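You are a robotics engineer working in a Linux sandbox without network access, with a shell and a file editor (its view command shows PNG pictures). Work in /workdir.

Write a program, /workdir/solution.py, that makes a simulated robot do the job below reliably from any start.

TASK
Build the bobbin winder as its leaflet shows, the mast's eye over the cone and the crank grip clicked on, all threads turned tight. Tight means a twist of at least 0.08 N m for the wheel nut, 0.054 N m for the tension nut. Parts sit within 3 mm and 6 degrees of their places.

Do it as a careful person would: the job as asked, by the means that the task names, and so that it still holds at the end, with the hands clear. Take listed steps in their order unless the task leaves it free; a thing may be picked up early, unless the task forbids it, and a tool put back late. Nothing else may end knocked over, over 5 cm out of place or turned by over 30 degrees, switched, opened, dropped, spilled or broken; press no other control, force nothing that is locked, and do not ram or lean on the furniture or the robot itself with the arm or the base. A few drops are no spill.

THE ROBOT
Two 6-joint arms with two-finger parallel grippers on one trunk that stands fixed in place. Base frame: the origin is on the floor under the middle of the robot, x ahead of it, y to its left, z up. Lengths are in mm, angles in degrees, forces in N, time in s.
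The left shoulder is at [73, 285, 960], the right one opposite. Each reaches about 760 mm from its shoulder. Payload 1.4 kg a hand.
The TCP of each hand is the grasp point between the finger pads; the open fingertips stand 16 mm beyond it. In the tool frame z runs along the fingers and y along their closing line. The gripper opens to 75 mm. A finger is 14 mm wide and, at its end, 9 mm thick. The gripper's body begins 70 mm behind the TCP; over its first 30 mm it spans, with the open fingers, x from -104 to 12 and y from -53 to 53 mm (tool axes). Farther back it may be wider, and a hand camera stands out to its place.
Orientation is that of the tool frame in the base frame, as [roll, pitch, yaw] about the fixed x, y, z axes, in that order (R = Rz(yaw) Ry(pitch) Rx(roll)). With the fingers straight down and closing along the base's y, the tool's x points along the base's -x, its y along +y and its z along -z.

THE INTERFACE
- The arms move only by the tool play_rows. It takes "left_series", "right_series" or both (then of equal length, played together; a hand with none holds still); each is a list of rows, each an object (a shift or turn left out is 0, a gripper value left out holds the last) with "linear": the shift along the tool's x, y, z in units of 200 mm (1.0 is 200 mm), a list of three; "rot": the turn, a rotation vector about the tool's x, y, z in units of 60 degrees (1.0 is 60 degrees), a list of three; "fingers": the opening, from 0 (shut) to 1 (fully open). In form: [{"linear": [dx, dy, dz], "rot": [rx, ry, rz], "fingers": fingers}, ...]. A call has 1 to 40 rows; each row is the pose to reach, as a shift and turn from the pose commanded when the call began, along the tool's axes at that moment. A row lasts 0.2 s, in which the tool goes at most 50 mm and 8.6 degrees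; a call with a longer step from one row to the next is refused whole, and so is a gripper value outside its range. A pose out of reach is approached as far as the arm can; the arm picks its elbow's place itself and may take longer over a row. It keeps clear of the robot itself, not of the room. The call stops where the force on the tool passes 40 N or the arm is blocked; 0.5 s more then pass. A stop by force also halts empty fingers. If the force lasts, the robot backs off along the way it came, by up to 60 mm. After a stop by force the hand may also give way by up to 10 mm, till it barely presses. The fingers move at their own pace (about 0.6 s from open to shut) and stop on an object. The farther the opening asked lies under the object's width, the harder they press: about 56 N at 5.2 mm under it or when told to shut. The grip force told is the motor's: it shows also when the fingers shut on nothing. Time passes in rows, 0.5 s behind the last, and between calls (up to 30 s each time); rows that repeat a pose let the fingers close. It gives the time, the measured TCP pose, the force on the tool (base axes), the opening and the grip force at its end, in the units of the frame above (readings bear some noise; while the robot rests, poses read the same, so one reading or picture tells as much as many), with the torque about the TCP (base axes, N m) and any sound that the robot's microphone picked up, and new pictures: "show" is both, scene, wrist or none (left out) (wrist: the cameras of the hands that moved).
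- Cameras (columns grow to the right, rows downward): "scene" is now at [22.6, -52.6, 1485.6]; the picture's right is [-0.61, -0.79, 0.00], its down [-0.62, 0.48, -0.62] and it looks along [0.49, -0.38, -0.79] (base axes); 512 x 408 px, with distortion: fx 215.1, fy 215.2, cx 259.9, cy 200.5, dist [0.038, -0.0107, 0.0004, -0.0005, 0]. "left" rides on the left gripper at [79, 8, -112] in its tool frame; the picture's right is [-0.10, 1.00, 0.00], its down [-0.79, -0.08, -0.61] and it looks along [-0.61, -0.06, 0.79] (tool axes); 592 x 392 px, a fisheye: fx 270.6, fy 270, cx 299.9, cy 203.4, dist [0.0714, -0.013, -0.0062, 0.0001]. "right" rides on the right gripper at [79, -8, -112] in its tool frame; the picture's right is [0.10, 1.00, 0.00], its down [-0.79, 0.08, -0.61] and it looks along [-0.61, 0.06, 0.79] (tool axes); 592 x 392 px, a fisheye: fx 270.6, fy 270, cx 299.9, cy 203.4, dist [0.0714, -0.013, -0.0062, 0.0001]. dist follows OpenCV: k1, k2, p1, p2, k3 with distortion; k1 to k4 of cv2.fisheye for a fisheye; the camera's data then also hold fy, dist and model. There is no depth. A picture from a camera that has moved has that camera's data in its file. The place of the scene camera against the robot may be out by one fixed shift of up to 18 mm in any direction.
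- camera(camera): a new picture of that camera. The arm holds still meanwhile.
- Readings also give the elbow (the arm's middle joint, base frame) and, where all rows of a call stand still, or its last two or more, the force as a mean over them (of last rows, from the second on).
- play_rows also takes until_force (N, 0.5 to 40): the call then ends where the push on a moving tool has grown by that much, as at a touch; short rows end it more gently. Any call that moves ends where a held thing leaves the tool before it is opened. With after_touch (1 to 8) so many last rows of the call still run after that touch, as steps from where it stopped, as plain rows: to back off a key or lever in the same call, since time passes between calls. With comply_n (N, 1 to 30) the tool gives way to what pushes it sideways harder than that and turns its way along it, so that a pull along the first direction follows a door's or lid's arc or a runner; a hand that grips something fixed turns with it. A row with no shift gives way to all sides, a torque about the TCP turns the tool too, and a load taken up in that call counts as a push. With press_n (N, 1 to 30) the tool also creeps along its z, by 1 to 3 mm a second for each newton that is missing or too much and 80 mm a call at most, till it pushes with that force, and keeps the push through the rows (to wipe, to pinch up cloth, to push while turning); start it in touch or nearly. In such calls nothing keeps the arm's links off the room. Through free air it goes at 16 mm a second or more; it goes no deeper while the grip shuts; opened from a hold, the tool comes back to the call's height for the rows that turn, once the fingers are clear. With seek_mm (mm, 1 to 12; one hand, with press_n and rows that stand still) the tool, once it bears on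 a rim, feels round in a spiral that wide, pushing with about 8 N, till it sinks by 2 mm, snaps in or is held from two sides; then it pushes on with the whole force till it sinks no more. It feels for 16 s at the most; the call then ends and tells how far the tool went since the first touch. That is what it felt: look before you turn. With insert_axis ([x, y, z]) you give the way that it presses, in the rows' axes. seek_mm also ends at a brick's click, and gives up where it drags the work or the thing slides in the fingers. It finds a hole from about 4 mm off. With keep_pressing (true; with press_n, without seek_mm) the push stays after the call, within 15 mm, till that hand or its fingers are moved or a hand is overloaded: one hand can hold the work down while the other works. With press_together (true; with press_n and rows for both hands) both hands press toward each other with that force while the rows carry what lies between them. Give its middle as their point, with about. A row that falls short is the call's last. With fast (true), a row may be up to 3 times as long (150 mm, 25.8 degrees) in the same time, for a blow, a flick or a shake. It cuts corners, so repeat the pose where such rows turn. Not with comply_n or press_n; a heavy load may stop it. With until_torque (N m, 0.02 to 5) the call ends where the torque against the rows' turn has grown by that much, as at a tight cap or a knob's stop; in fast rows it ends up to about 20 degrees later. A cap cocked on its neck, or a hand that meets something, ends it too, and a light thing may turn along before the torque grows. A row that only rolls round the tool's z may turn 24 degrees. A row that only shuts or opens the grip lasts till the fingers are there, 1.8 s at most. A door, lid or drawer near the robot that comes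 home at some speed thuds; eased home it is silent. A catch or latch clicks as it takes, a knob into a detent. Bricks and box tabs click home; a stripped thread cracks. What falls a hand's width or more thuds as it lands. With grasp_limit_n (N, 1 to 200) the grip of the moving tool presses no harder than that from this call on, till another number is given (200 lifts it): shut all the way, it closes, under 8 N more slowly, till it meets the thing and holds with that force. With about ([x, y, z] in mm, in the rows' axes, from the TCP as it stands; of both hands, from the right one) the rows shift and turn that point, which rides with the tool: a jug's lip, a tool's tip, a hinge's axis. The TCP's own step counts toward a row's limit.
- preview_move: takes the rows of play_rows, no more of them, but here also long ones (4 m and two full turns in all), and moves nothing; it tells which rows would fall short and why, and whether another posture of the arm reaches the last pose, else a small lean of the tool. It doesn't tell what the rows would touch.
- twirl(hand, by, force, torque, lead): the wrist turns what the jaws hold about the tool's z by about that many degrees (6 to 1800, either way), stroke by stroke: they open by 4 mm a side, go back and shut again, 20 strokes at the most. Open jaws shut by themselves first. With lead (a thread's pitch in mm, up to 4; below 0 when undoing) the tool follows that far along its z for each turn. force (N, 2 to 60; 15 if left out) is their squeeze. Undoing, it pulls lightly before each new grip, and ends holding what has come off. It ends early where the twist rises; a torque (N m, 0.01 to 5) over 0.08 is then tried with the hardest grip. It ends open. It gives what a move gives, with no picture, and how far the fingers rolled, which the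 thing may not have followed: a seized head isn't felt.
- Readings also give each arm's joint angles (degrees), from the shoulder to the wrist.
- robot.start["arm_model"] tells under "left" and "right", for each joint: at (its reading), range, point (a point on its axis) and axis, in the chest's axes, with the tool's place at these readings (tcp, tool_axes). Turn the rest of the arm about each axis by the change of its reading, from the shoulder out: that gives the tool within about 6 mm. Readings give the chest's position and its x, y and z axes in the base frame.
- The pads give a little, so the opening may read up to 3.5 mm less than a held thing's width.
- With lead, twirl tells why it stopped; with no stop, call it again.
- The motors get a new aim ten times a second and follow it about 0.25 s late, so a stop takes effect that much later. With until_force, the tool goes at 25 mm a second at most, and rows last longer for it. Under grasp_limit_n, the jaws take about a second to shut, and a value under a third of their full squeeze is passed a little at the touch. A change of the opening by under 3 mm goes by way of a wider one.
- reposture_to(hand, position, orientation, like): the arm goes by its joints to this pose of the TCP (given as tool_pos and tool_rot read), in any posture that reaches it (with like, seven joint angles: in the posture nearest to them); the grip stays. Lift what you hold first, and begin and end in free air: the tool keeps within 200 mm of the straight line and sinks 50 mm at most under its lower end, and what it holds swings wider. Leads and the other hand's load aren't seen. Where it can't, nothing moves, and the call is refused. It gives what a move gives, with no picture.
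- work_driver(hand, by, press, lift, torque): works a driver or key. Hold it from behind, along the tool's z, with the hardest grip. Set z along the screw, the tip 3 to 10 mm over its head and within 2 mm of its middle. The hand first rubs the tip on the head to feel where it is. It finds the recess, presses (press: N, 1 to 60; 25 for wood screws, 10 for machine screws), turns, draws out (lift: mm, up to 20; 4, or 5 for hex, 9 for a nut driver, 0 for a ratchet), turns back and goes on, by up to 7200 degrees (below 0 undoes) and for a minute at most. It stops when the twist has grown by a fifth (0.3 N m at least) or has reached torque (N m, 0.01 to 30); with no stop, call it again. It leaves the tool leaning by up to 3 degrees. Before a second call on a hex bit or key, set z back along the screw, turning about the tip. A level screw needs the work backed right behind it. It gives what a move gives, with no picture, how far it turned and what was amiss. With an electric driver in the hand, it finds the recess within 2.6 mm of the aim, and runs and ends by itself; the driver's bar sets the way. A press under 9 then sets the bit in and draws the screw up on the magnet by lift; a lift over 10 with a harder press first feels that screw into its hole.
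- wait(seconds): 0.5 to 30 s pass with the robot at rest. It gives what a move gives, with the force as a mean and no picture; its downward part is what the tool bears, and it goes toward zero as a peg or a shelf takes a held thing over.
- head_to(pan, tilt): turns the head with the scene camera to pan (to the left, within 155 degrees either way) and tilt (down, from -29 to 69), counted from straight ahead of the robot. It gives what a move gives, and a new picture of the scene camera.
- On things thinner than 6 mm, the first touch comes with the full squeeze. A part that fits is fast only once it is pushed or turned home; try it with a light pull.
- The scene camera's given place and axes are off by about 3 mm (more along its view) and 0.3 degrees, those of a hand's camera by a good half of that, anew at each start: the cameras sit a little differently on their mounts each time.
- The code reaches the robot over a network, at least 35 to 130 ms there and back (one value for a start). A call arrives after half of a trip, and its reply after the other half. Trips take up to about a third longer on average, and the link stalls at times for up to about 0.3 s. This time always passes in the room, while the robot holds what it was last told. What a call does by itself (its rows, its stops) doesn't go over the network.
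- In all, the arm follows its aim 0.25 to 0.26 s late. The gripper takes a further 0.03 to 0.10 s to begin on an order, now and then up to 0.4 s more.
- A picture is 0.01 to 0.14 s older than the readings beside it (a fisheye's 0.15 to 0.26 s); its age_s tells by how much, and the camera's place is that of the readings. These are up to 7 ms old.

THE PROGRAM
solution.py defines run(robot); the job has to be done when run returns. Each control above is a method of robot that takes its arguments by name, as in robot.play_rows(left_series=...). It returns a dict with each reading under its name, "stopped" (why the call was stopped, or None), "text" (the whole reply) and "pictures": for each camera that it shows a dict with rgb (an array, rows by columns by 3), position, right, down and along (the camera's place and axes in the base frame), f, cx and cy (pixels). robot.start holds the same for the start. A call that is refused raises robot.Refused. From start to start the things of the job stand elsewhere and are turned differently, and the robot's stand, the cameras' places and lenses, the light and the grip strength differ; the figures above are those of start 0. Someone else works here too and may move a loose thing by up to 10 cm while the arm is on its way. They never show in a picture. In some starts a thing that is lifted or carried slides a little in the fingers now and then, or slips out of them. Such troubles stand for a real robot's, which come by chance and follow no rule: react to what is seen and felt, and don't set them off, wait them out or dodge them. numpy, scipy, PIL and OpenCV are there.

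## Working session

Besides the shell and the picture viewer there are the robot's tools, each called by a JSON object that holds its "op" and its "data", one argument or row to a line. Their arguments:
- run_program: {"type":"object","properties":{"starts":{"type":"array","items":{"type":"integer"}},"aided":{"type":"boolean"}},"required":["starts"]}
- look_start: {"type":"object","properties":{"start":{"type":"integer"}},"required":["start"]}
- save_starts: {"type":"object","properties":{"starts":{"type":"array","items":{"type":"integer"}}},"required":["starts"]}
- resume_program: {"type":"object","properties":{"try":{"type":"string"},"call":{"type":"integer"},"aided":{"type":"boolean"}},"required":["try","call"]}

Start 0 reads:
clock: 0.0
left_tool_pos: [271.5, -8.1, 986.6]
left_tool_rot: [-179.3, -0.2, 179.8]
left_wrist_force: [-0.8, 0.2, 0.4]
left_moment: [0.03, -0.01, -0.01]
left_grip_width: 74.8
left_finger_force: 0.1
left_joint angles: [50.1, 29.4, 0.0, 66.0, 84.2, 89.4, 49.8]
left_elbow: [155.2, 184.9, 1190.1]
right_tool_pos: [158.6, -538.5, 961.5]
right_tool_rot: [-179.3, -0.3, 179.9]
right_wrist_force: [0.1, 0.0, 0.0]
right_moment: [-0.03, -0.01, 0.01]
right_grip_width: 75.2
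right_finger_force: 0.1
right_joint angles: [-58.8, 1.0, 0.0, 107.8, 70.7, 90.6, -58.7]
right_elbow: [71.7, -321.6, 1223.7]
chest position: [0.0, 0.1, 959.9]
chest axes: [[1.0, 0.0, 0.0], [0.0, 1.0, 0.0], [0.0, 0.0, 1.0]]
head pan, tilt: [-37.5, 51.8]
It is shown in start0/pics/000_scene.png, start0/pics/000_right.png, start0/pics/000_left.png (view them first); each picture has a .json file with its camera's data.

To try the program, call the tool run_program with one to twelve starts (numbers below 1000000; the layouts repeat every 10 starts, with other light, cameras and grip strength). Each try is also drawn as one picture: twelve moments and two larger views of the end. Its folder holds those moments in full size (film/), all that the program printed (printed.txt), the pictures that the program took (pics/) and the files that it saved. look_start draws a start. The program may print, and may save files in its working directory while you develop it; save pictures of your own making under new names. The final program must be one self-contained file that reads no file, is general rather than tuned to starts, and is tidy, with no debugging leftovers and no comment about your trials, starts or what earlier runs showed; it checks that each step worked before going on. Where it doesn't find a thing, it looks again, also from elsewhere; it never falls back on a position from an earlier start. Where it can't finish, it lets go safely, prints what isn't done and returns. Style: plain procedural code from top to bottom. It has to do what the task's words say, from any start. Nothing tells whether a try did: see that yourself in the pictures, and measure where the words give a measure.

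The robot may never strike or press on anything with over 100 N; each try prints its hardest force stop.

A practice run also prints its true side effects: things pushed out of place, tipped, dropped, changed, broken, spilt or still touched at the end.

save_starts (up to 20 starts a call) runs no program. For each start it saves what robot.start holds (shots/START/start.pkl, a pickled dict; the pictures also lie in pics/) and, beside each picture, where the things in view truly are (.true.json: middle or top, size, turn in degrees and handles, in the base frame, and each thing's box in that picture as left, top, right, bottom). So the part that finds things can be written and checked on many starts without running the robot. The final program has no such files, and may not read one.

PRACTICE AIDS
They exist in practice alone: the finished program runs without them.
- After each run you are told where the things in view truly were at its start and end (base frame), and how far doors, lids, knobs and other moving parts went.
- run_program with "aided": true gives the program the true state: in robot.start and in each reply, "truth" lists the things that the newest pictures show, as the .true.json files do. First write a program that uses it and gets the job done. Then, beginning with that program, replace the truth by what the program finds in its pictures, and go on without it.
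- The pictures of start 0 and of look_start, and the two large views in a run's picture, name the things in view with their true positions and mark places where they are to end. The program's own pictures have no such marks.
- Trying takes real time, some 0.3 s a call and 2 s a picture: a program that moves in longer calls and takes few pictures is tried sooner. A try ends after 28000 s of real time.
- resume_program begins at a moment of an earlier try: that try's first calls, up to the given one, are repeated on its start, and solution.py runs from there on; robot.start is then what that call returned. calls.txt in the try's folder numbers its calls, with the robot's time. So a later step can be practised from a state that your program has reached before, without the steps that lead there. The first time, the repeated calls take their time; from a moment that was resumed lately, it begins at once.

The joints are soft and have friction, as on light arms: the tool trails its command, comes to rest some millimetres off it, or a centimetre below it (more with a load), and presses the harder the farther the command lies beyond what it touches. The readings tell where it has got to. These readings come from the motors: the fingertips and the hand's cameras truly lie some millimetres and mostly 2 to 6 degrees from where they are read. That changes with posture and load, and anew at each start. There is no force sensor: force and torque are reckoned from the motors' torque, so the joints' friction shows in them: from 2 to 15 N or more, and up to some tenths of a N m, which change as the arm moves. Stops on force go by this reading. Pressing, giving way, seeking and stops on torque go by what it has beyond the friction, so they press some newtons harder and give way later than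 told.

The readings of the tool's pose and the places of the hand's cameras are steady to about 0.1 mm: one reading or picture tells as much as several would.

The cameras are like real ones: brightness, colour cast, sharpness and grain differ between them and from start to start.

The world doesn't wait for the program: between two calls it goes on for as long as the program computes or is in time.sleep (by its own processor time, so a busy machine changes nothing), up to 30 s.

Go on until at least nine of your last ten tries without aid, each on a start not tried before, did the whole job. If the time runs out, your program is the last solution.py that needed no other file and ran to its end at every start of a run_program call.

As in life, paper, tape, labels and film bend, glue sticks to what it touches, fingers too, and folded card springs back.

```bash
cd /workdir; ls -laR . | head -50; cat start0/pics/*.json; nproc; free -g; python3 -c "import sys,cv2,numpy,scipy; print(sys.version,cv2.__version__,numpy.__version__,scipy.__version__)"; pip list 2>/dev/null
```

```text
.:
total 16
drwxr-xr-x  4 agent agent 4096 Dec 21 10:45 .
drwxr-xr-x 22 root  root  4096 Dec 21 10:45 ..
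drwxr-xr-x  2 agent agent 4096 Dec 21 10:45 pics
drwxr-xr-x  3 agent agent 4096 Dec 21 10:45 start0

./pics:
total 8
drwxr-xr-x 2 agent agent 4096 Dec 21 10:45 .
drwxr-xr-x 4 agent agent 4096 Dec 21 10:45 ..

./start0:
total 12
drwxr-xr-x 3 agent agent 4096 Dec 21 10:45 .
drwxr-xr-x 4 agent agent 4096 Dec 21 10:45 ..
drwxr-xr-x 2 agent agent 4096 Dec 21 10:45 pics

./start0/pics:
total 872
drwxr-xr-x 2 agent agent   4096 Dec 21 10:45 .
drwxr-xr-x 3 agent agent   4096 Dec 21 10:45 ..
-rw-r--r-- 1 agent agent    271 Jan  1  1970 000_left.json
-rw-r--r-- 1 agent agent 309035 Jan  1  1970 000_left.png
-rw-r--r-- 1 agent agent    272 Jan  1  1970 000_right.json
-rw-r--r-- 1 agent agent 260901 Jan  1  1970 000_right.png
-rw-r--r-- 1 agent agent    274 Jan  1  1970 000_scene.json
-rw-r--r-- 1 agent agent 297008 Jan  1  1970 000_scene.png
{"position": [193.2, 1.7, 1099.2], "right": [0.1004, 0.9948, -0.0109], "down": [0.7891, -0.0729, 0.6099], "along": [0.606, -0.0698, -0.7924], "f": 270.6, "cx": 299.9, "cy": 203.4, "fy": 270.0, "dist": [0.0714, -0.013, -0.0062, 0.0001], "model": "fisheye", "age_s": 0.202}{"position": [79.5, -545.2, 1072.9], "right": [-0.0971, 0.9952, -0.0113], "down": [0.7895, 0.0839, 0.608], "along": [0.6061, 0.0501, -0.7939], "f": 270.6, "cx": 299.9, "cy": 203.4, "fy": 270.0, "dist": [0.0714, -0.013, -0.0062, 0.0001], "model": "fisheye", "age_s": 0.171}{"position": [22.6, -52.6, 1485.6], "right": [-0.6084, -0.7936, 0.0], "down": [-0.6238, 0.4783, -0.6182], "along": [0.4906, -0.3761, -0.7861], "f": 215.1, "cx": 259.9, "cy": 200.5, "fy": 215.2, "dist": [0.038, -0.0107, 0.0004, -0.0005, 0], "model": "radial", "age_s": 0.099}2
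               total        used        free      shared  buff/cache   available
Mem:               3           0           3           0           0           3
Swap:              0           0           0
3.13.15 (main, Aug  5 2026, 12:25:43) [GCC 15.3.0] 4.12.0 2.3.5 1.16.1
```

View /workdir/start0/pics/000_scene.png

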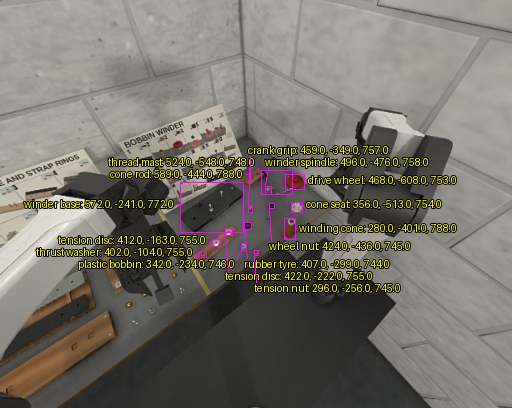

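View /workdir/start0/pics/000_right.png

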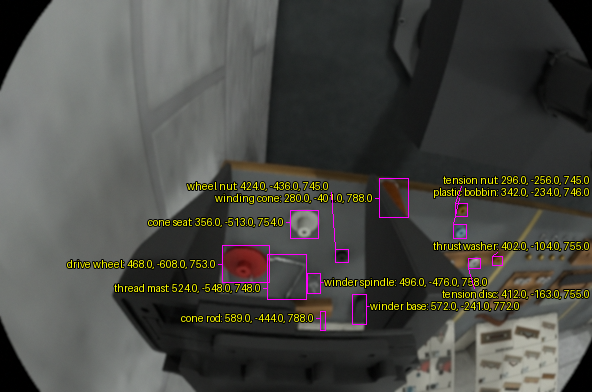

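View /workdir/start0/pics/000_left.png

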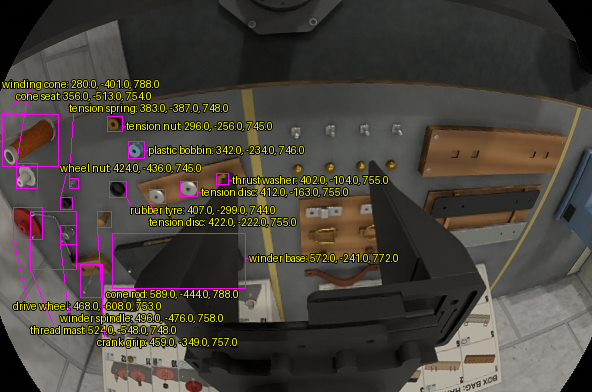

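{"op": "save_starts", "data": {
  "starts": [0,1,2,3,4,5,6,7,8,9]
}}

```text
shots/0: start.pkl, pics/000_scene.true.json, pics/000_right.true.json, pics/000_left.true.json
shots/1: start.pkl, pics/000_scene.true.json, pics/000_right.true.json, pics/000_left.true.json
shots/2: start.pkl, pics/000_scene.true.json, pics/000_right.true.json, pics/000_left.true.json
shots/3: start.pkl, pics/000_scene.true.json, pics/000_right.true.json, pics/000_left.true.json
shots/4: start.pkl, pics/000_scene.true.json, pics/000_right.true.json, pics/000_left.true.json
shots/5: start.pkl, pics/000_scene.true.json, pics/000_right.true.json, pics/000_left.true.json
shots/6: start.pkl, pics/000_scene.true.json, pics/000_right.true.json, pics/000_left.true.json
shots/7: start.pkl, pics/000_scene.true.json, pics/000_right.true.json, pics/000_left.true.json
shots/8: start.pkl, pics/000_scene.true.json, pics/000_right.true.json, pics/000_left.true.json
shots/9: start.pkl, pics/000_scene.true.json, pics/000_right.true.json, pics/000_left.true.json
```

{"op": "look_start", "data": {
  "start": 1
}}

```text
clock: 0.0
left_tool_pos: [320.2, 225.5, 1004.5]
left_tool_rot: [180.0, -1.1, 179.9]
left_wrist_force: [-0.1, 0.6, 0.6]
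left_moment: [0.01, -0.02, -0.01]
left_grip_width: 75.1
left_finger_force: 0.0
left_joint angles: [13.6, 10.1, 0.0, 88.1, 82.8, 89.7, 13.6]
left_elbow: [122.9, 285.6, 1221.5]
right_tool_pos: [322.6, -84.5, 960.7]
right_tool_rot: [-179.8, 0.0, -179.8]
right_wrist_force: [0.3, -0.1, 0.3]
right_moment: [0.01, -0.04, -0.03]
right_grip_width: 75.4
right_finger_force: 0.1
right_joint angles: [35.2, 23.0, 0.0, 81.2, 75.9, 90.2, 35.0]
right_elbow: [161.3, -229.0, 1203.7]
chest position: [0.2, 0.0, 960.0]
chest axes: [[1.0, -0.0002, 0.0], [0.0002, 1.0, 0.0], [0.0, 0.0, 1.0]]
head pan, tilt: [-2.4, 62.5]
pictures: runs/002_start1/pics/000_scene.png, runs/002_start1/pics/000_right.png, runs/002_start1/pics/000_left.png
```

```bash
cd /workdir; ls -R shots/0 runs; cat shots/0/pics/000_scene.true.json; echo; python3 -c "
import pickle
d=pickle.load(open('shots/0/start.pkl','rb'))
for k,v in d.items():
    if k=='pictures':
        for c,p in v.items(): print(c,{a:(b if a!='rgb' else b.shape) for a,b in p.items()})
    else: print(k,':',v)
"
```

```text
runs:
002_start1

runs/002_start1:
pics

runs/002_start1/pics:
000_left.json
000_left.png
000_right.json
000_right.png
000_scene.json
000_scene.png

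shots/0:
pics
start.pkl

shots/0/pics:
000_left.json
000_left.png
000_left.true.json
000_right.json
000_right.png
000_right.true.json
000_scene.json
000_scene.png
000_scene.true.json
{"time_s": 0.0, "things": [{"name": "winder base", "centre": [572.0, -241.0, 772.0], "size": [260.0, 100.0, 64.0], "yaw": -82.0, "tilt": 0, "foot_top_z": [740.0, 804.0], "box": [180, 182, 243, 232]}, {"name": "thrust washer", "centre": [402.0, -104.0, 755.0], "size": [22.0, 22.0, 5.0], "yaw": -80.0, "tilt": 0, "foot_top_z": [753.0, 758.0], "box": [199, 251, 206, 257]}, {"name": "drive wheel", "centre": [468.0, -608.0, 753.0], "size": [84.0, 84.0, 26.0], "yaw": 116.0, "tilt": 0, "foot_top_z": [740.0, 766.0], "box": [285, 174, 304, 189]}, {"name": "winder spindle", "centre": [496.0, -476.0, 758.0], "size": [25.0, 25.0, 37.0], "yaw": 66.0, "tilt": 0, "foot_top_z": [740.0, 777.0], "box": [265, 186, 271, 194]}, {"name": "rubber tyre", "centre": [407.0, -299.0, 744.0], "size": [27.0, 27.0, 9.0], "yaw": -126.0, "tilt": 0, "foot_top_z": [740.0, 749.0], "box": [244, 222, 251, 229]}, {"name": "plastic bobbin", "centre": [342.0, -234.0, 746.0], "size": [20.0, 20.0, 12.0], "yaw": -16.0, "tilt": 0, "foot_top_z": [740.0, 752.0], "box": [241, 243, 246, 250]}, {"name": "tension disc", "centre": [412.0, -163.0, 755.0], "size": [26.0, 26.0, 5.0], "yaw": -80.0, "tilt": 0, "foot_top_z": [753.0, 758.0], "box": [212, 239, 220, 246]}, {"name": "tension disc", "centre": [422.0, -222.0, 755.0], "size": [26.0, 26.0, 5.0], "yaw": -80.0, "tilt": 0, "foot_top_z": [753.0, 758.0], "box": [225, 228, 232, 235]}, {"name": "tension spring", "centre": [383.0, -387.0, 748.0], "size": [12.0, 11.0, 16.0], "yaw": 47.0, "tilt": 0, "foot_top_z": [740.0, 756.0]}, {"name": "cone rod", "centre": [589.0, -444.0, 788.0], "size": [9.0, 9.0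, 85.0], "yaw": -81.0, "tilt": 0, "foot_top_z": [746.0, 831.0], "box": [249, 168, 250, 181]}, {"name": "cone seat", "centre": [356.0, -513.0, 754.0], "size": [46.0, 46.0, 28.0], "yaw": 75.0, "tilt": 0, "foot_top_z": [740.0, 768.0], "box": [291, 202, 302, 212]}, {"name": "winding cone", "centre": [280.0, -401.0, 788.0], "size": [40.0, 38.0, 95.0], "yaw": 39.0, "tilt": 0, "foot_top_z": [740.0, 835.0], "box": [284, 218, 295, 239]}, {"name": "thread mast", "centre": [524.0, -548.0, 748.0], "size": [66.0, 49.0, 158.0], "yaw": 77.0, "tilt": 92, "foot_top_z": [706.0, 789.0], "box": [261, 170, 292, 194]}, {"name": "wheel nut", "centre": [424.0, -436.0, 745.0], "size": [22.0, 22.0, 11.0], "yaw": 25.0, "tilt": 0, "foot_top_z": [740.0, 751.0], "box": [269, 203, 274, 208]}, {"name": "crank grip", "centre": [459.0, -349.0, 757.0], "size": [17.0, 17.0, 34.0], "yaw": 119.0, "tilt": 0, "foot_top_z": [740.0, 774.0], "box": [248, 205, 252, 212]}, {"name": "tension nut", "centre": [296.0, -256.0, 745.0], "size": [18.0, 18.0, 10.0], "yaw": -93.0, "tilt": 0, "foot_top_z": [740.0, 750.0], "box": [254, 250, 258, 255]}]}
stopped : None
text : clock: 0.0
left_tool_pos: [271.5, -8.1, 986.6]
left_tool_rot: [-179.3, -0.2, 179.8]
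left_wrist_force: [-0.8, 0.2, 0.4]
left_moment: [0.03, -0.01, -0.01]
left_grip_width: 74.8
left_finger_force: 0.1
left_joint angles: [50.1, 29.4, 0.0, 66.0, 84.2, 89.4, 49.8]
left_elbow: [155.2, 184.9, 1190.1]
right_tool_pos: [158.6, -538.5, 961.5]
right_tool_rot: [-179.3, -0.3, 179.9]
right_wrist_force: [0.1, 0.0, 0.0]
right_moment: [-0.03, -0.01, 0.01]
right_grip_width: 75.2
right_finger_force: 0.1
right_joint angles: [-58.8, 1.0, 0.0, 107.8, 70.7, 90.6, -58.7]
right_elbow: [71.7, -321.6, 1223.7]
chest position: [0.0, 0.1, 959.9]
chest axes: [[1.0, 0.0, 0.0], [0.0, 1.0, 0.0], [0.0, 0.0, 1.0]]
head pan, tilt: [-37.5, 51.8]
clock : 0.0
left_tool_pos : [271.5, -8.1, 986.6]
left_tool_rot : [-179.3, -0.2, 179.8]
left_wrist_force : [-0.8, 0.2, 0.4]
left_moment : [0.03, -0.01, -0.01]
left_grip_width : 74.8
left_finger_force : 0.1
left_joint angles : [50.1, 29.4, 0.0, 66.0, 84.2, 89.4, 49.8]
left_elbow : [155.2, 184.9, 1190.1]
right_tool_pos : [158.6, -538.5, 961.5]
right_tool_rot : [-179.3, -0.3, 179.9]
right_wrist_force : [0.1, 0.0, 0.0]
right_moment : [-0.03, -0.01, 0.01]
right_grip_width : 75.2
right_finger_force : 0.1
right_joint angles : [-58.8, 1.0, 0.0, 107.8, 70.7, 90.6, -58.7]
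right_elbow : [71.7, -321.6, 1223.7]
chest position : [0.0, 0.1, 959.9]
chest axes : [[1.0, 0.0, 0.0], [0.0, 1.0, 0.0], [0.0, 0.0, 1.0]]
head pan, tilt : [-37.5, 51.8]
scene {'position': array([  22.6,  -52.6, 1485.6]), 'right': array([-0.6084, -0.7936,  0.    ]), 'down': array([-0.6238,  0.4783, -0.6182]), 'along': array([ 0.4906, -0.3761, -0.7861]), 'f': 215.1, 'cx': 259.9, 'cy': 200.5, 'fy': 215.2, 'dist': array([ 0.038 , -0.0107,  0.0004, -0.0005,  0.    ]), 'model': 'radial', 'age_s': 0.099, 'rgb': (408, 512, 3)}
right {'position': array([  79.5, -545.2, 1072.9]), 'right': array([-0.0971,  0.9952, -0.0113]), 'down': array([0.7895, 0.0839, 0.608 ]), 'along': array([ 0.6061,  0.0501, -0.7939]), 'f': 270.6, 'cx': 299.9, 'cy': 203.4, 'fy': 270.0, 'dist': array([ 0.0714, -0.013 , -0.0062,  0.0001]), 'model': 'fisheye', 'age_s': 0.171, 'rgb': (392, 592, 3)}
left {'position': array([ 193.2,    1.7, 1099.2]), 'right': array([ 0.1004,  0.9948, -0.0109]), 'down': array([ 0.7891, -0.0729,  0.6099]), 'along': array([ 0.606 , -0.0698, -0.7924]), 'f': 270.6, 'cx': 299.9, 'cy': 203.4, 'fy': 270.0, 'dist': array([ 0.0714, -0.013 , -0.0062,  0.0001]), 'model': 'fisheye', 'age_s': 0.202, 'rgb': (392, 592, 3)}
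arm_model : {'left': {'at': [50.09, 29.37, 0.0, 66.04, 84.24, 89.39, 49.85], 'range': [[-148.0, 173.0], [-88.0, 118.0], [0.0, 0.0], [2.0, 175.0], [-88.0, 88.0], [2.0, 178.0], [-118.0, 118.0]], 'point': [[60.0, 300.0, -40.9], [72.8, 284.6, 0.0], [72.8, 284.6, 0.0], [155.9, 185.3, 230.1], [316.0, -6.1, 266.7], [341.7, -36.7, 193.0], [316.2, -6.8, 157.4]], 'axis': [[0.0, 0.0, -1.0], [0.767, 0.6416, 0.0], [0.0, 0.0, 0.0], [0.767, 0.6416, 0.0], [0.767, 0.6416, 0.0], [0.6416, -0.767, 0.0061], [0.0043, 0.0116, 0.9999]], 'slides': [False, False, False, False, False, False, False], 'tcp': [271.6, -8.2, 26.6], 'tool_axes': [[-1.0, 0.0042, 0.0042], [0.0042, 0.9999, -0.0116], [-0.0043, -0.0116, -0.9999]]}, 'right': {'at': [-58.8, 1.01, 0.0, 107.81, 70.69, 90.6, -58.7], 'range': [[-148.0, 173.0], [-88.0, 118.0], [0.0, 0.0], [2.0, 175.0], [-88.0, 88.0], [2.0, 178.0], [-118.0, 118.0]], 'point': [[60.0, -300.0, -40.9], [70.4, -317.1, 0.0], [70.4, -317.1, 0.0], [72.8, -321.1, 264.0], [203.0, -536.0, 241.7], [223.7, -570.3, 168.0], [203.1, -537.0, 132.4]], 'axis': [[0.0, 0.0, 1.0], [0.8554, 0.518, 0.0], [0.0, 0.0, 0.0], [0.8554, 0.518, 0.0], [0.8554, 0.518, 0.0], [-0.518, 0.8553, -0.0085], [-0.0046, -0.0127, -0.9999]], 'slides': [False, False, False, False, False, False, False], 'tcp': [158.5, -538.6, 1.6], 'tool_axes': [[-1.0, 0.0018, 0.0046], [0.0018, 0.9999, -0.0127], [-0.0046, -0.0127, -0.9999]]}}
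```

View /workdir/runs/002_start1/pics/000_scene.png

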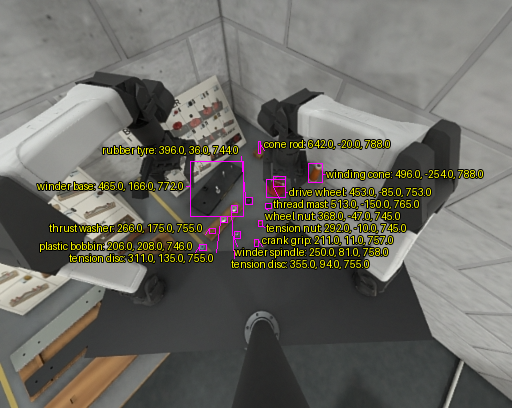

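```bash
cd /workdir; mkdir -p dev out; cat > dev/layouts.py <<'E'
import json,pickle,numpy as np,cv2
ims=[]
for s in range(10):
    T={}
    d=pickle.load(open(f'shots/{s}/start.pkl','rb'))
    for c in ['scene','left','right']:
        for t in json.load(open(f'shots/{s}/pics/000_{c}.true.json'))['things']:
            T[(t['name'],tuple(t['centre']))]=t
    print('---',s,d['left_tool_pos'],d['right_tool_pos'],d['head pan, tilt'])
    for k,t in sorted(T.items()): print('  ',t['name'],t['centre'],t['size'],t['yaw'],t['tilt'])
    ims.append(d['pictures']['scene']['rgb'])
ims+= [ims[0]*0]*2
for j in range(3):
    im=np.vstack([np.hstack(ims[4*j+i*2:4*j+i*2+2]) for i in range(2)])
    cv2.imwrite(f'out/lay{j}.png',cv2.resize(im[...,::-1],None,fx=1.6,fy=1.6,interpolation=cv2.INTER_CUBIC))
E
python3 dev/layouts.py
```

```text
--- 0 [271.5, -8.1, 986.6] [158.6, -538.5, 961.5] [-37.5, 51.8]
   cone rod [589.0, -444.0, 788.0] [9.0, 9.0, 85.0] -81.0 0
   cone seat [356.0, -513.0, 754.0] [46.0, 46.0, 28.0] 75.0 0
   crank grip [459.0, -349.0, 757.0] [17.0, 17.0, 34.0] 119.0 0
   drive wheel [468.0, -608.0, 753.0] [84.0, 84.0, 26.0] 116.0 0
   plastic bobbin [342.0, -234.0, 746.0] [20.0, 20.0, 12.0] -16.0 0
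   rubber tyre [407.0, -299.0, 744.0] [27.0, 27.0, 9.0] -126.0 0
   tension disc [412.0, -163.0, 755.0] [26.0, 26.0, 5.0] -80.0 0
   tension disc [422.0, -222.0, 755.0] [26.0, 26.0, 5.0] -80.0 0
   tension nut [296.0, -256.0, 745.0] [18.0, 18.0, 10.0] -93.0 0
   tension spring [383.0, -387.0, 748.0] [12.0, 11.0, 16.0] 47.0 0
   thread mast [524.0, -548.0, 748.0] [66.0, 49.0, 158.0] 77.0 92
   thrust washer [402.0, -104.0, 755.0] [22.0, 22.0, 5.0] -80.0 0
   wheel nut [424.0, -436.0, 745.0] [22.0, 22.0, 11.0] 25.0 0
   winder base [572.0, -241.0, 772.0] [260.0, 100.0, 64.0] -82.0 0
   winder spindle [496.0, -476.0, 758.0] [25.0, 25.0, 37.0] 66.0 0
   winding cone [280.0, -401.0, 788.0] [40.0, 38.0, 95.0] 39.0 0
--- 1 [320.2, 225.5, 1004.5] [322.6, -84.5, 960.7] [-2.4, 62.5]
   cone rod [642.0, -20.0, 788.0] [9.0, 9.0, 85.0] -44.0 0
   cone seat [618.0, -129.0, 754.0] [46.0, 46.0, 28.0] 120.0 0
   crank grip [211.0, 11.0, 757.0] [17.0, 17.0, 34.0] -85.0 0
   drive wheel [453.0, -85.0, 753.0] [84.0, 84.0, 26.0] 125.0 0
   plastic bobbin [206.0, 208.0, 746.0] [20.0, 20.0, 12.0] 58.0 0
   rubber tyre [396.0, 36.0, 744.0] [27.0, 27.0, 9.0] -114.0 0
   tension disc [311.0, 135.0, 755.0] [26.0, 26.0, 5.0] -42.0 0
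   tension disc [355.0, 94.0, 755.0] [26.0, 26.0, 5.0] -42.0 0
   tension nut [292.0, -10.0, 745.0] [18.0, 18.0, 10.0] 162.0 0
   tension spring [320.0, -62.0, 748.0] [12.0, 11.0, 16.0] -120.0 0
   thread mast [513.0, -150.0, 765.0] [66.0, 49.0, 158.0] 40.0 87
   thrust washer [266.0, 175.0, 755.0] [22.0, 22.0, 5.0] -42.0 0
   wheel nut [368.0, -47.0, 745.0] [22.0, 22.0, 11.0] 169.0 0
   winder base [465.0, 166.0, 772.0] [260.0, 100.0, 64.0] -33.0 0
   winder spindle [250.0, 81.0, 758.0] [25.0, 25.0, 37.0] 180.0 0
   winding cone [496.0, -254.0, 788.0] [40.0, 38.0, 95.0] 149.0 0
--- 2 [303.7, 136.4, 962.3] [262.5, -458.7, 1016.9] [8.9, 57.8]
   cone rod [690.0, 64.0, 788.0] [9.0, 9.0, 85.0] -41.0 0
   cone seat [540.0, -34.0, 754.0] [46.0, 46.0, 28.0] 119.0 0
   crank grip [335.0, 221.0, 757.0] [17.0, 17.0, 34.0] 14.0 0
   drive wheel [632.0, -73.0, 753.0] [84.0, 84.0, 26.0] -133.0 0
   plastic bobbin [293.0, 42.0, 746.0] [20.0, 20.0, 12.0] 127.0 0
   rubber tyre [388.0, -8.0, 744.0] [27.0, 27.0, 9.0] -118.0 0
   tension disc [411.0, 81.0, 755.0] [26.0, 26.0, 5.0] -43.0 0
   tension disc [455.0, 40.0, 755.0] [26.0, 26.0, 5.0] -43.0 0
   tension nut [658.0, -183.0, 745.0] [18.0, 18.0, 10.0] -73.0 0
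   tension spring [475.0, 104.0, 748.0] [12.0, 11.0, 16.0] 170.0 0
   thread mast [692.0, -200.0, 748.0] [66.0, 49.0, 158.0] 101.0 92
   thrust washer [368.0, 122.0, 755.0] [22.0, 22.0, 5.0] -43.0 0
   wheel nut [445.0, -36.0, 745.0] [22.0, 22.0, 11.0] -64.0 0
   winder base [544.0, 169.0, 772.0] [260.0, 100.0, 64.0] 141.0 0
   winder spindle [456.0, -102.0, 758.0] [25.0, 25.0, 37.0] -34.0 0
   winding cone [526.0, -196.0, 788.0] [40.0, 38.0, 95.0] 33.0 0
--- 3 [271.3, -20.9, 961.9] [308.8, -380.1, 1017.7] [-30.7, 63.0]
   cone rod [490.0, -403.0, 788.0] [9.0, 9.0, 85.0] -89.0 0
   cone seat [313.0, -211.0, 754.0] [46.0, 46.0, 28.0] 174.0 0
   crank grip [474.0, -4.0, 757.0] [17.0, 17.0, 34.0] 34.0 0
   drive wheel [343.0, -314.0, 753.0] [84.0, 84.0, 26.0] -98.0 0
   plastic bobbin [262.0, -315.0, 746.0] [20.0, 20.0, 12.0] 50.0 0
   rubber tyre [215.0, -149.0, 744.0] [27.0, 27.0, 9.0] 131.0 0
   tension disc [349.0, -73.0, 755.0] [26.0, 26.0, 5.0] -81.0 0
   tension disc [358.0, -133.0, 755.0] [26.0, 26.0, 5.0] -81.0 0
   tension nut [213.0, -345.0, 745.0] [18.0, 18.0, 10.0] 145.0 0
   tension spring [247.0, -240.0, 748.0] [12.0, 11.0, 16.0] 157.0 0
   thread mast [428.0, -465.0, 748.0] [66.0, 49.0, 158.0] -136.0 92
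   thrust washer [340.0, -14.0, 755.0] [22.0, 22.0, 5.0] -81.0 0
   wheel nut [352.0, 73.0, 745.0] [22.0, 22.0, 11.0] -74.0 0
   winder base [487.0, -197.0, 772.0] [260.0, 100.0, 64.0] -90.0 0
   winder spindle [208.0, -16.0, 758.0] [25.0, 25.0, 37.0] 98.0 0
   winding cone [288.0, -473.0, 788.0] [40.0, 38.0, 95.0] 137.0 0
--- 4 [296.6, 153.9, 983.7] [262.1, -69.5, 982.3] [11.6, 58.3]
   cone rod [681.0, 81.0, 788.0] [9.0, 9.0, 85.0] -39.0 0
   cone seat [497.0, 51.0, 754.0] [46.0, 46.0, 28.0] 132.0 0
   crank grip [430.0, 194.0, 757.0] [17.0, 17.0, 34.0] -174.0 0
   drive wheel [575.0, -41.0, 753.0] [84.0, 84.0, 26.0] 77.0 0
   plastic bobbin [313.0, 82.0, 746.0] [20.0, 20.0, 12.0] 162.0 0
   rubber tyre [393.0, 295.0, 744.0] [27.0, 27.0, 9.0] -150.0 0
   tension disc [380.0, 163.0, 755.0] [26.0, 26.0, 5.0] -45.0 0
   tension disc [423.0, 121.0, 755.0] [26.0, 26.0, 5.0] -45.0 0
   tension nut [663.0, 16.0, 745.0] [18.0, 18.0, 10.0] -163.0 0
   tension spring [551.0, -161.0, 748.0] [12.0, 11.0, 16.0] -141.0 0
   thread mast [664.0, -70.0, 749.0] [66.0, 49.0, 158.0] 81.0 88
   thrust washer [338.0, 206.0, 755.0] [22.0, 22.0, 5.0] -45.0 0
   wheel nut [258.0, 188.0, 745.0] [22.0, 22.0, 11.0] 70.0 0
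   winder base [552.0, 203.0, 772.0] [260.0, 100.0, 64.0] -48.0 0
   winder spindle [356.0, 59.0, 758.0] [25.0, 25.0, 37.0] -127.0 0
   winding cone [619.0, -138.0, 788.0] [40.0, 38.0, 95.0] 131.0 0
--- 5 [309.1, 244.3, 960.3] [268.5, -32.5, 961.6] [-1.0, 58.6]
   cone rod [652.0, 85.0, 788.0] [9.0, 9.0, 85.0] -30.0 0
   cone seat [257.0, 35.0, 754.0] [46.0, 46.0, 28.0] 22.0 0
   crank grip [333.0, -16.0, 757.0] [17.0, 17.0, 34.0] -59.0 0
   drive wheel [529.0, -59.0, 753.0] [84.0, 84.0, 26.0] -41.0 0
   plastic bobbin [629.0, -114.0, 746.0] [20.0, 20.0, 12.0] 37.0 0
   rubber tyre [686.0, -59.0, 744.0] [27.0, 27.0, 9.0] -55.0 0
   tension disc [297.0, 156.0, 755.0] [26.0, 26.0, 5.0] -74.0 0
   tension disc [314.0, 98.0, 755.0] [26.0, 26.0, 5.0] -74.0 0
   tension nut [506.0, 44.0, 745.0] [18.0, 18.0, 10.0] -64.0 0
   tension spring [470.0, 10.0, 748.0] [12.0, 11.0, 16.0] -104.0 0
   thread mast [716.0, 6.0, 759.0] [66.0, 49.0, 158.0] -5.0 92
   thrust washer [280.0, 213.0, 755.0] [22.0, 22.0, 5.0] -74.0 0
   wheel nut [377.0, 33.0, 745.0] [22.0, 22.0, 11.0] 78.0 0
   winder base [486.0, 178.0, 772.0] [260.0, 100.0, 64.0] -45.0 0
   winder spindle [549.0, 242.0, 758.0] [25.0, 25.0, 37.0] -138.0 0
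   winding cone [518.0, -224.0, 788.0] [40.0, 38.0, 95.0] -180.0 0
--- 6 [307.4, 128.0, 987.0] [264.1, -64.6, 962.4] [3.8, 60.0]
   cone rod [584.0, 90.0, 788.0] [9.0, 9.0, 85.0] -46.0 0
   cone seat [701.0, -28.0, 754.0] [46.0, 46.0, 28.0] -160.0 0
   crank grip [366.0, 145.0, 757.0] [17.0, 17.0, 34.0] 0.0 0
   drive wheel [531.0, -44.0, 753.0] [84.0, 84.0, 26.0] 117.0 0
   plastic bobbin [344.0, -71.0, 746.0] [20.0, 20.0, 12.0] 146.0 0
   rubber tyre [249.0, 266.0, 744.0] [27.0, 27.0, 9.0] -25.0 0
   tension disc [262.0, 64.0, 755.0] [26.0, 26.0, 5.0] -81.0 0
   tension disc [271.0, 5.0, 755.0] [26.0, 26.0, 5.0] -81.0 0
   tension nut [411.0, -38.0, 745.0] [18.0, 18.0, 10.0] -139.0 0
   tension spring [433.0, -165.0, 748.0] [12.0, 11.0, 16.0] 29.0 0
   thread mast [680.0, -105.0, 750.0] [66.0, 49.0, 158.0] -49.0 92
   thrust washer [252.0, 123.0, 755.0] [22.0, 22.0, 5.0] -81.0 0
   wheel nut [438.0, 75.0, 745.0] [22.0, 22.0, 11.0] -21.0 0
   winder base [432.0, 217.0, 772.0] [260.0, 100.0, 64.0] -50.0 0
   winder spindle [371.0, -124.0, 758.0] [25.0, 25.0, 37.0] -7.0 0
   winding cone [534.0, -212.0, 788.0] [40.0, 38.0, 95.0] 8.0 0
--- 7 [273.4, -0.2, 962.9] [272.6, -394.6, 999.4] [-30.9, 56.6]
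   cone rod [577.0, -500.0, 788.0] [9.0, 9.0, 85.0] -94.0 0
   cone seat [365.0, -367.0, 754.0] [46.0, 46.0, 28.0] -65.0 0
   crank grip [329.0, -197.0, 757.0] [17.0, 17.0, 34.0] 177.0 0
   drive wheel [421.0, -620.0, 753.0] [84.0, 84.0, 26.0] -175.0 0
   plastic bobbin [364.0, -92.0, 746.0] [20.0, 20.0, 12.0] 90.0 0
   rubber tyre [356.0, -527.0, 744.0] [27.0, 27.0, 9.0] -84.0 0
   tension disc [390.0, -290.0, 755.0] [26.0, 26.0, 5.0] -90.0 0
   tension disc [390.0, -230.0, 755.0] [26.0, 26.0, 5.0] -90.0 0
   tension nut [440.0, -412.0, 745.0] [18.0, 18.0, 10.0] 163.0 0
   tension spring [507.0, -611.0, 748.0] [12.0, 11.0, 16.0] 75.0 0
   thread mast [366.0, -508.0, 748.0] [66.0, 49.0, 158.0] -156.0 92
   thrust washer [390.0, -170.0, 755.0] [22.0, 22.0, 5.0] -90.0 0
   wheel nut [318.0, -102.0, 745.0] [22.0, 22.0, 11.0] -124.0 0
   winder base [522.0, -210.0, 772.0] [260.0, 100.0, 64.0] 72.0 0
   winder spindle [270.0, -196.0, 758.0] [25.0, 25.0, 37.0] 98.0 0
   winding cone [504.0, -404.0, 788.0] [40.0, 38.0, 95.0] -48.0 0
--- 8 [304.1, 136.8, 961.3] [272.9, -448.8, 959.5] [-0.1, 58.6]
   cone rod [696.0, -54.0, 788.0] [9.0, 9.0, 85.0] -59.0 0
   cone seat [426.0, 216.0, 754.0] [46.0, 46.0, 28.0] 157.0 0
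   crank grip [472.0, -73.0, 757.0] [17.0, 17.0, 34.0] 88.0 0
   drive wheel [540.0, -182.0, 753.0] [84.0, 84.0, 26.0] -48.0 0
   plastic bobbin [523.0, -289.0, 746.0] [20.0, 20.0, 12.0] -155.0 0
   rubber tyre [302.0, -31.0, 744.0] [27.0, 27.0, 9.0] 124.0 0
   tension disc [368.0, 42.0, 755.0] [26.0, 26.0, 5.0] -45.0 0
   tension disc [410.0, 0.0, 755.0] [26.0, 26.0, 5.0] -45.0 0
   tension nut [291.0, 176.0, 745.0] [18.0, 18.0, 10.0] 112.0 0
   tension spring [347.0, -106.0, 748.0] [12.0, 11.0, 16.0] -52.0 0
   thread mast [655.0, -100.0, 764.0] [66.0, 49.0, 158.0] 22.0 91
   thrust washer [325.0, 85.0, 755.0] [22.0, 22.0, 5.0] -45.0 0
   wheel nut [393.0, -123.0, 745.0] [22.0, 22.0, 11.0] -121.0 0
   winder base [523.0, 52.0, 772.0] [260.0, 100.0, 64.0] -35.0 0
   winder spindle [264.0, 121.0, 758.0] [25.0, 25.0, 37.0] 173.0 0
   winding cone [583.0, -265.0, 788.0] [40.0, 38.0, 95.0] -67.0 0
--- 9 [323.0, 225.0, 961.5] [278.4, -438.3, 960.4] [7.9, 51.3]
   cone rod [663.0, 25.0, 789.0] [9.0, 9.0, 85.0] -50.0 8
   cone seat [487.0, -10.0, 754.0] [46.0, 46.0, 28.0] 117.0 0
   crank grip [274.0, 219.0, 757.0] [17.0, 17.0, 34.0] -55.0 0
   drive wheel [642.0, -179.0, 753.0] [84.0, 84.0, 26.0] -144.0 0
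   plastic bobbin [544.0, -93.0, 746.0] [20.0, 20.0, 12.0] -173.0 0
   rubber tyre [389.0, 216.0, 744.0] [27.0, 27.0, 9.0] -160.0 0
   tension disc [385.0, 84.0, 755.0] [26.0, 26.0, 5.0] -36.0 0
   tension disc [434.0, 48.0, 755.0] [26.0, 26.0, 5.0] -36.0 0
   tension nut [325.0, 12.0, 745.0] [18.0, 18.0, 10.0] -144.0 0
   tension spring [612.0, -29.0, 748.0] [12.0, 11.0, 16.0] -113.0 0
   thread mast [734.0, -23.0, 765.0] [66.0, 49.0, 158.0] 39.0 90
   thrust washer [337.0, 119.0, 755.0] [22.0, 22.0, 5.0] -36.0 0
   wheel nut [424.0, 150.0, 745.0] [22.0, 22.0, 11.0] -14.0 0
   winder base [563.0, 168.0, 772.0] [260.0, 100.0, 64.0] 135.0 0
   winder spindle [519.0, 50.0, 758.0] [25.0, 25.0, 37.0] -122.0 0
   winding cone [489.0, -120.0, 788.0] [40.0, 38.0, 95.0] 81.0 0
```

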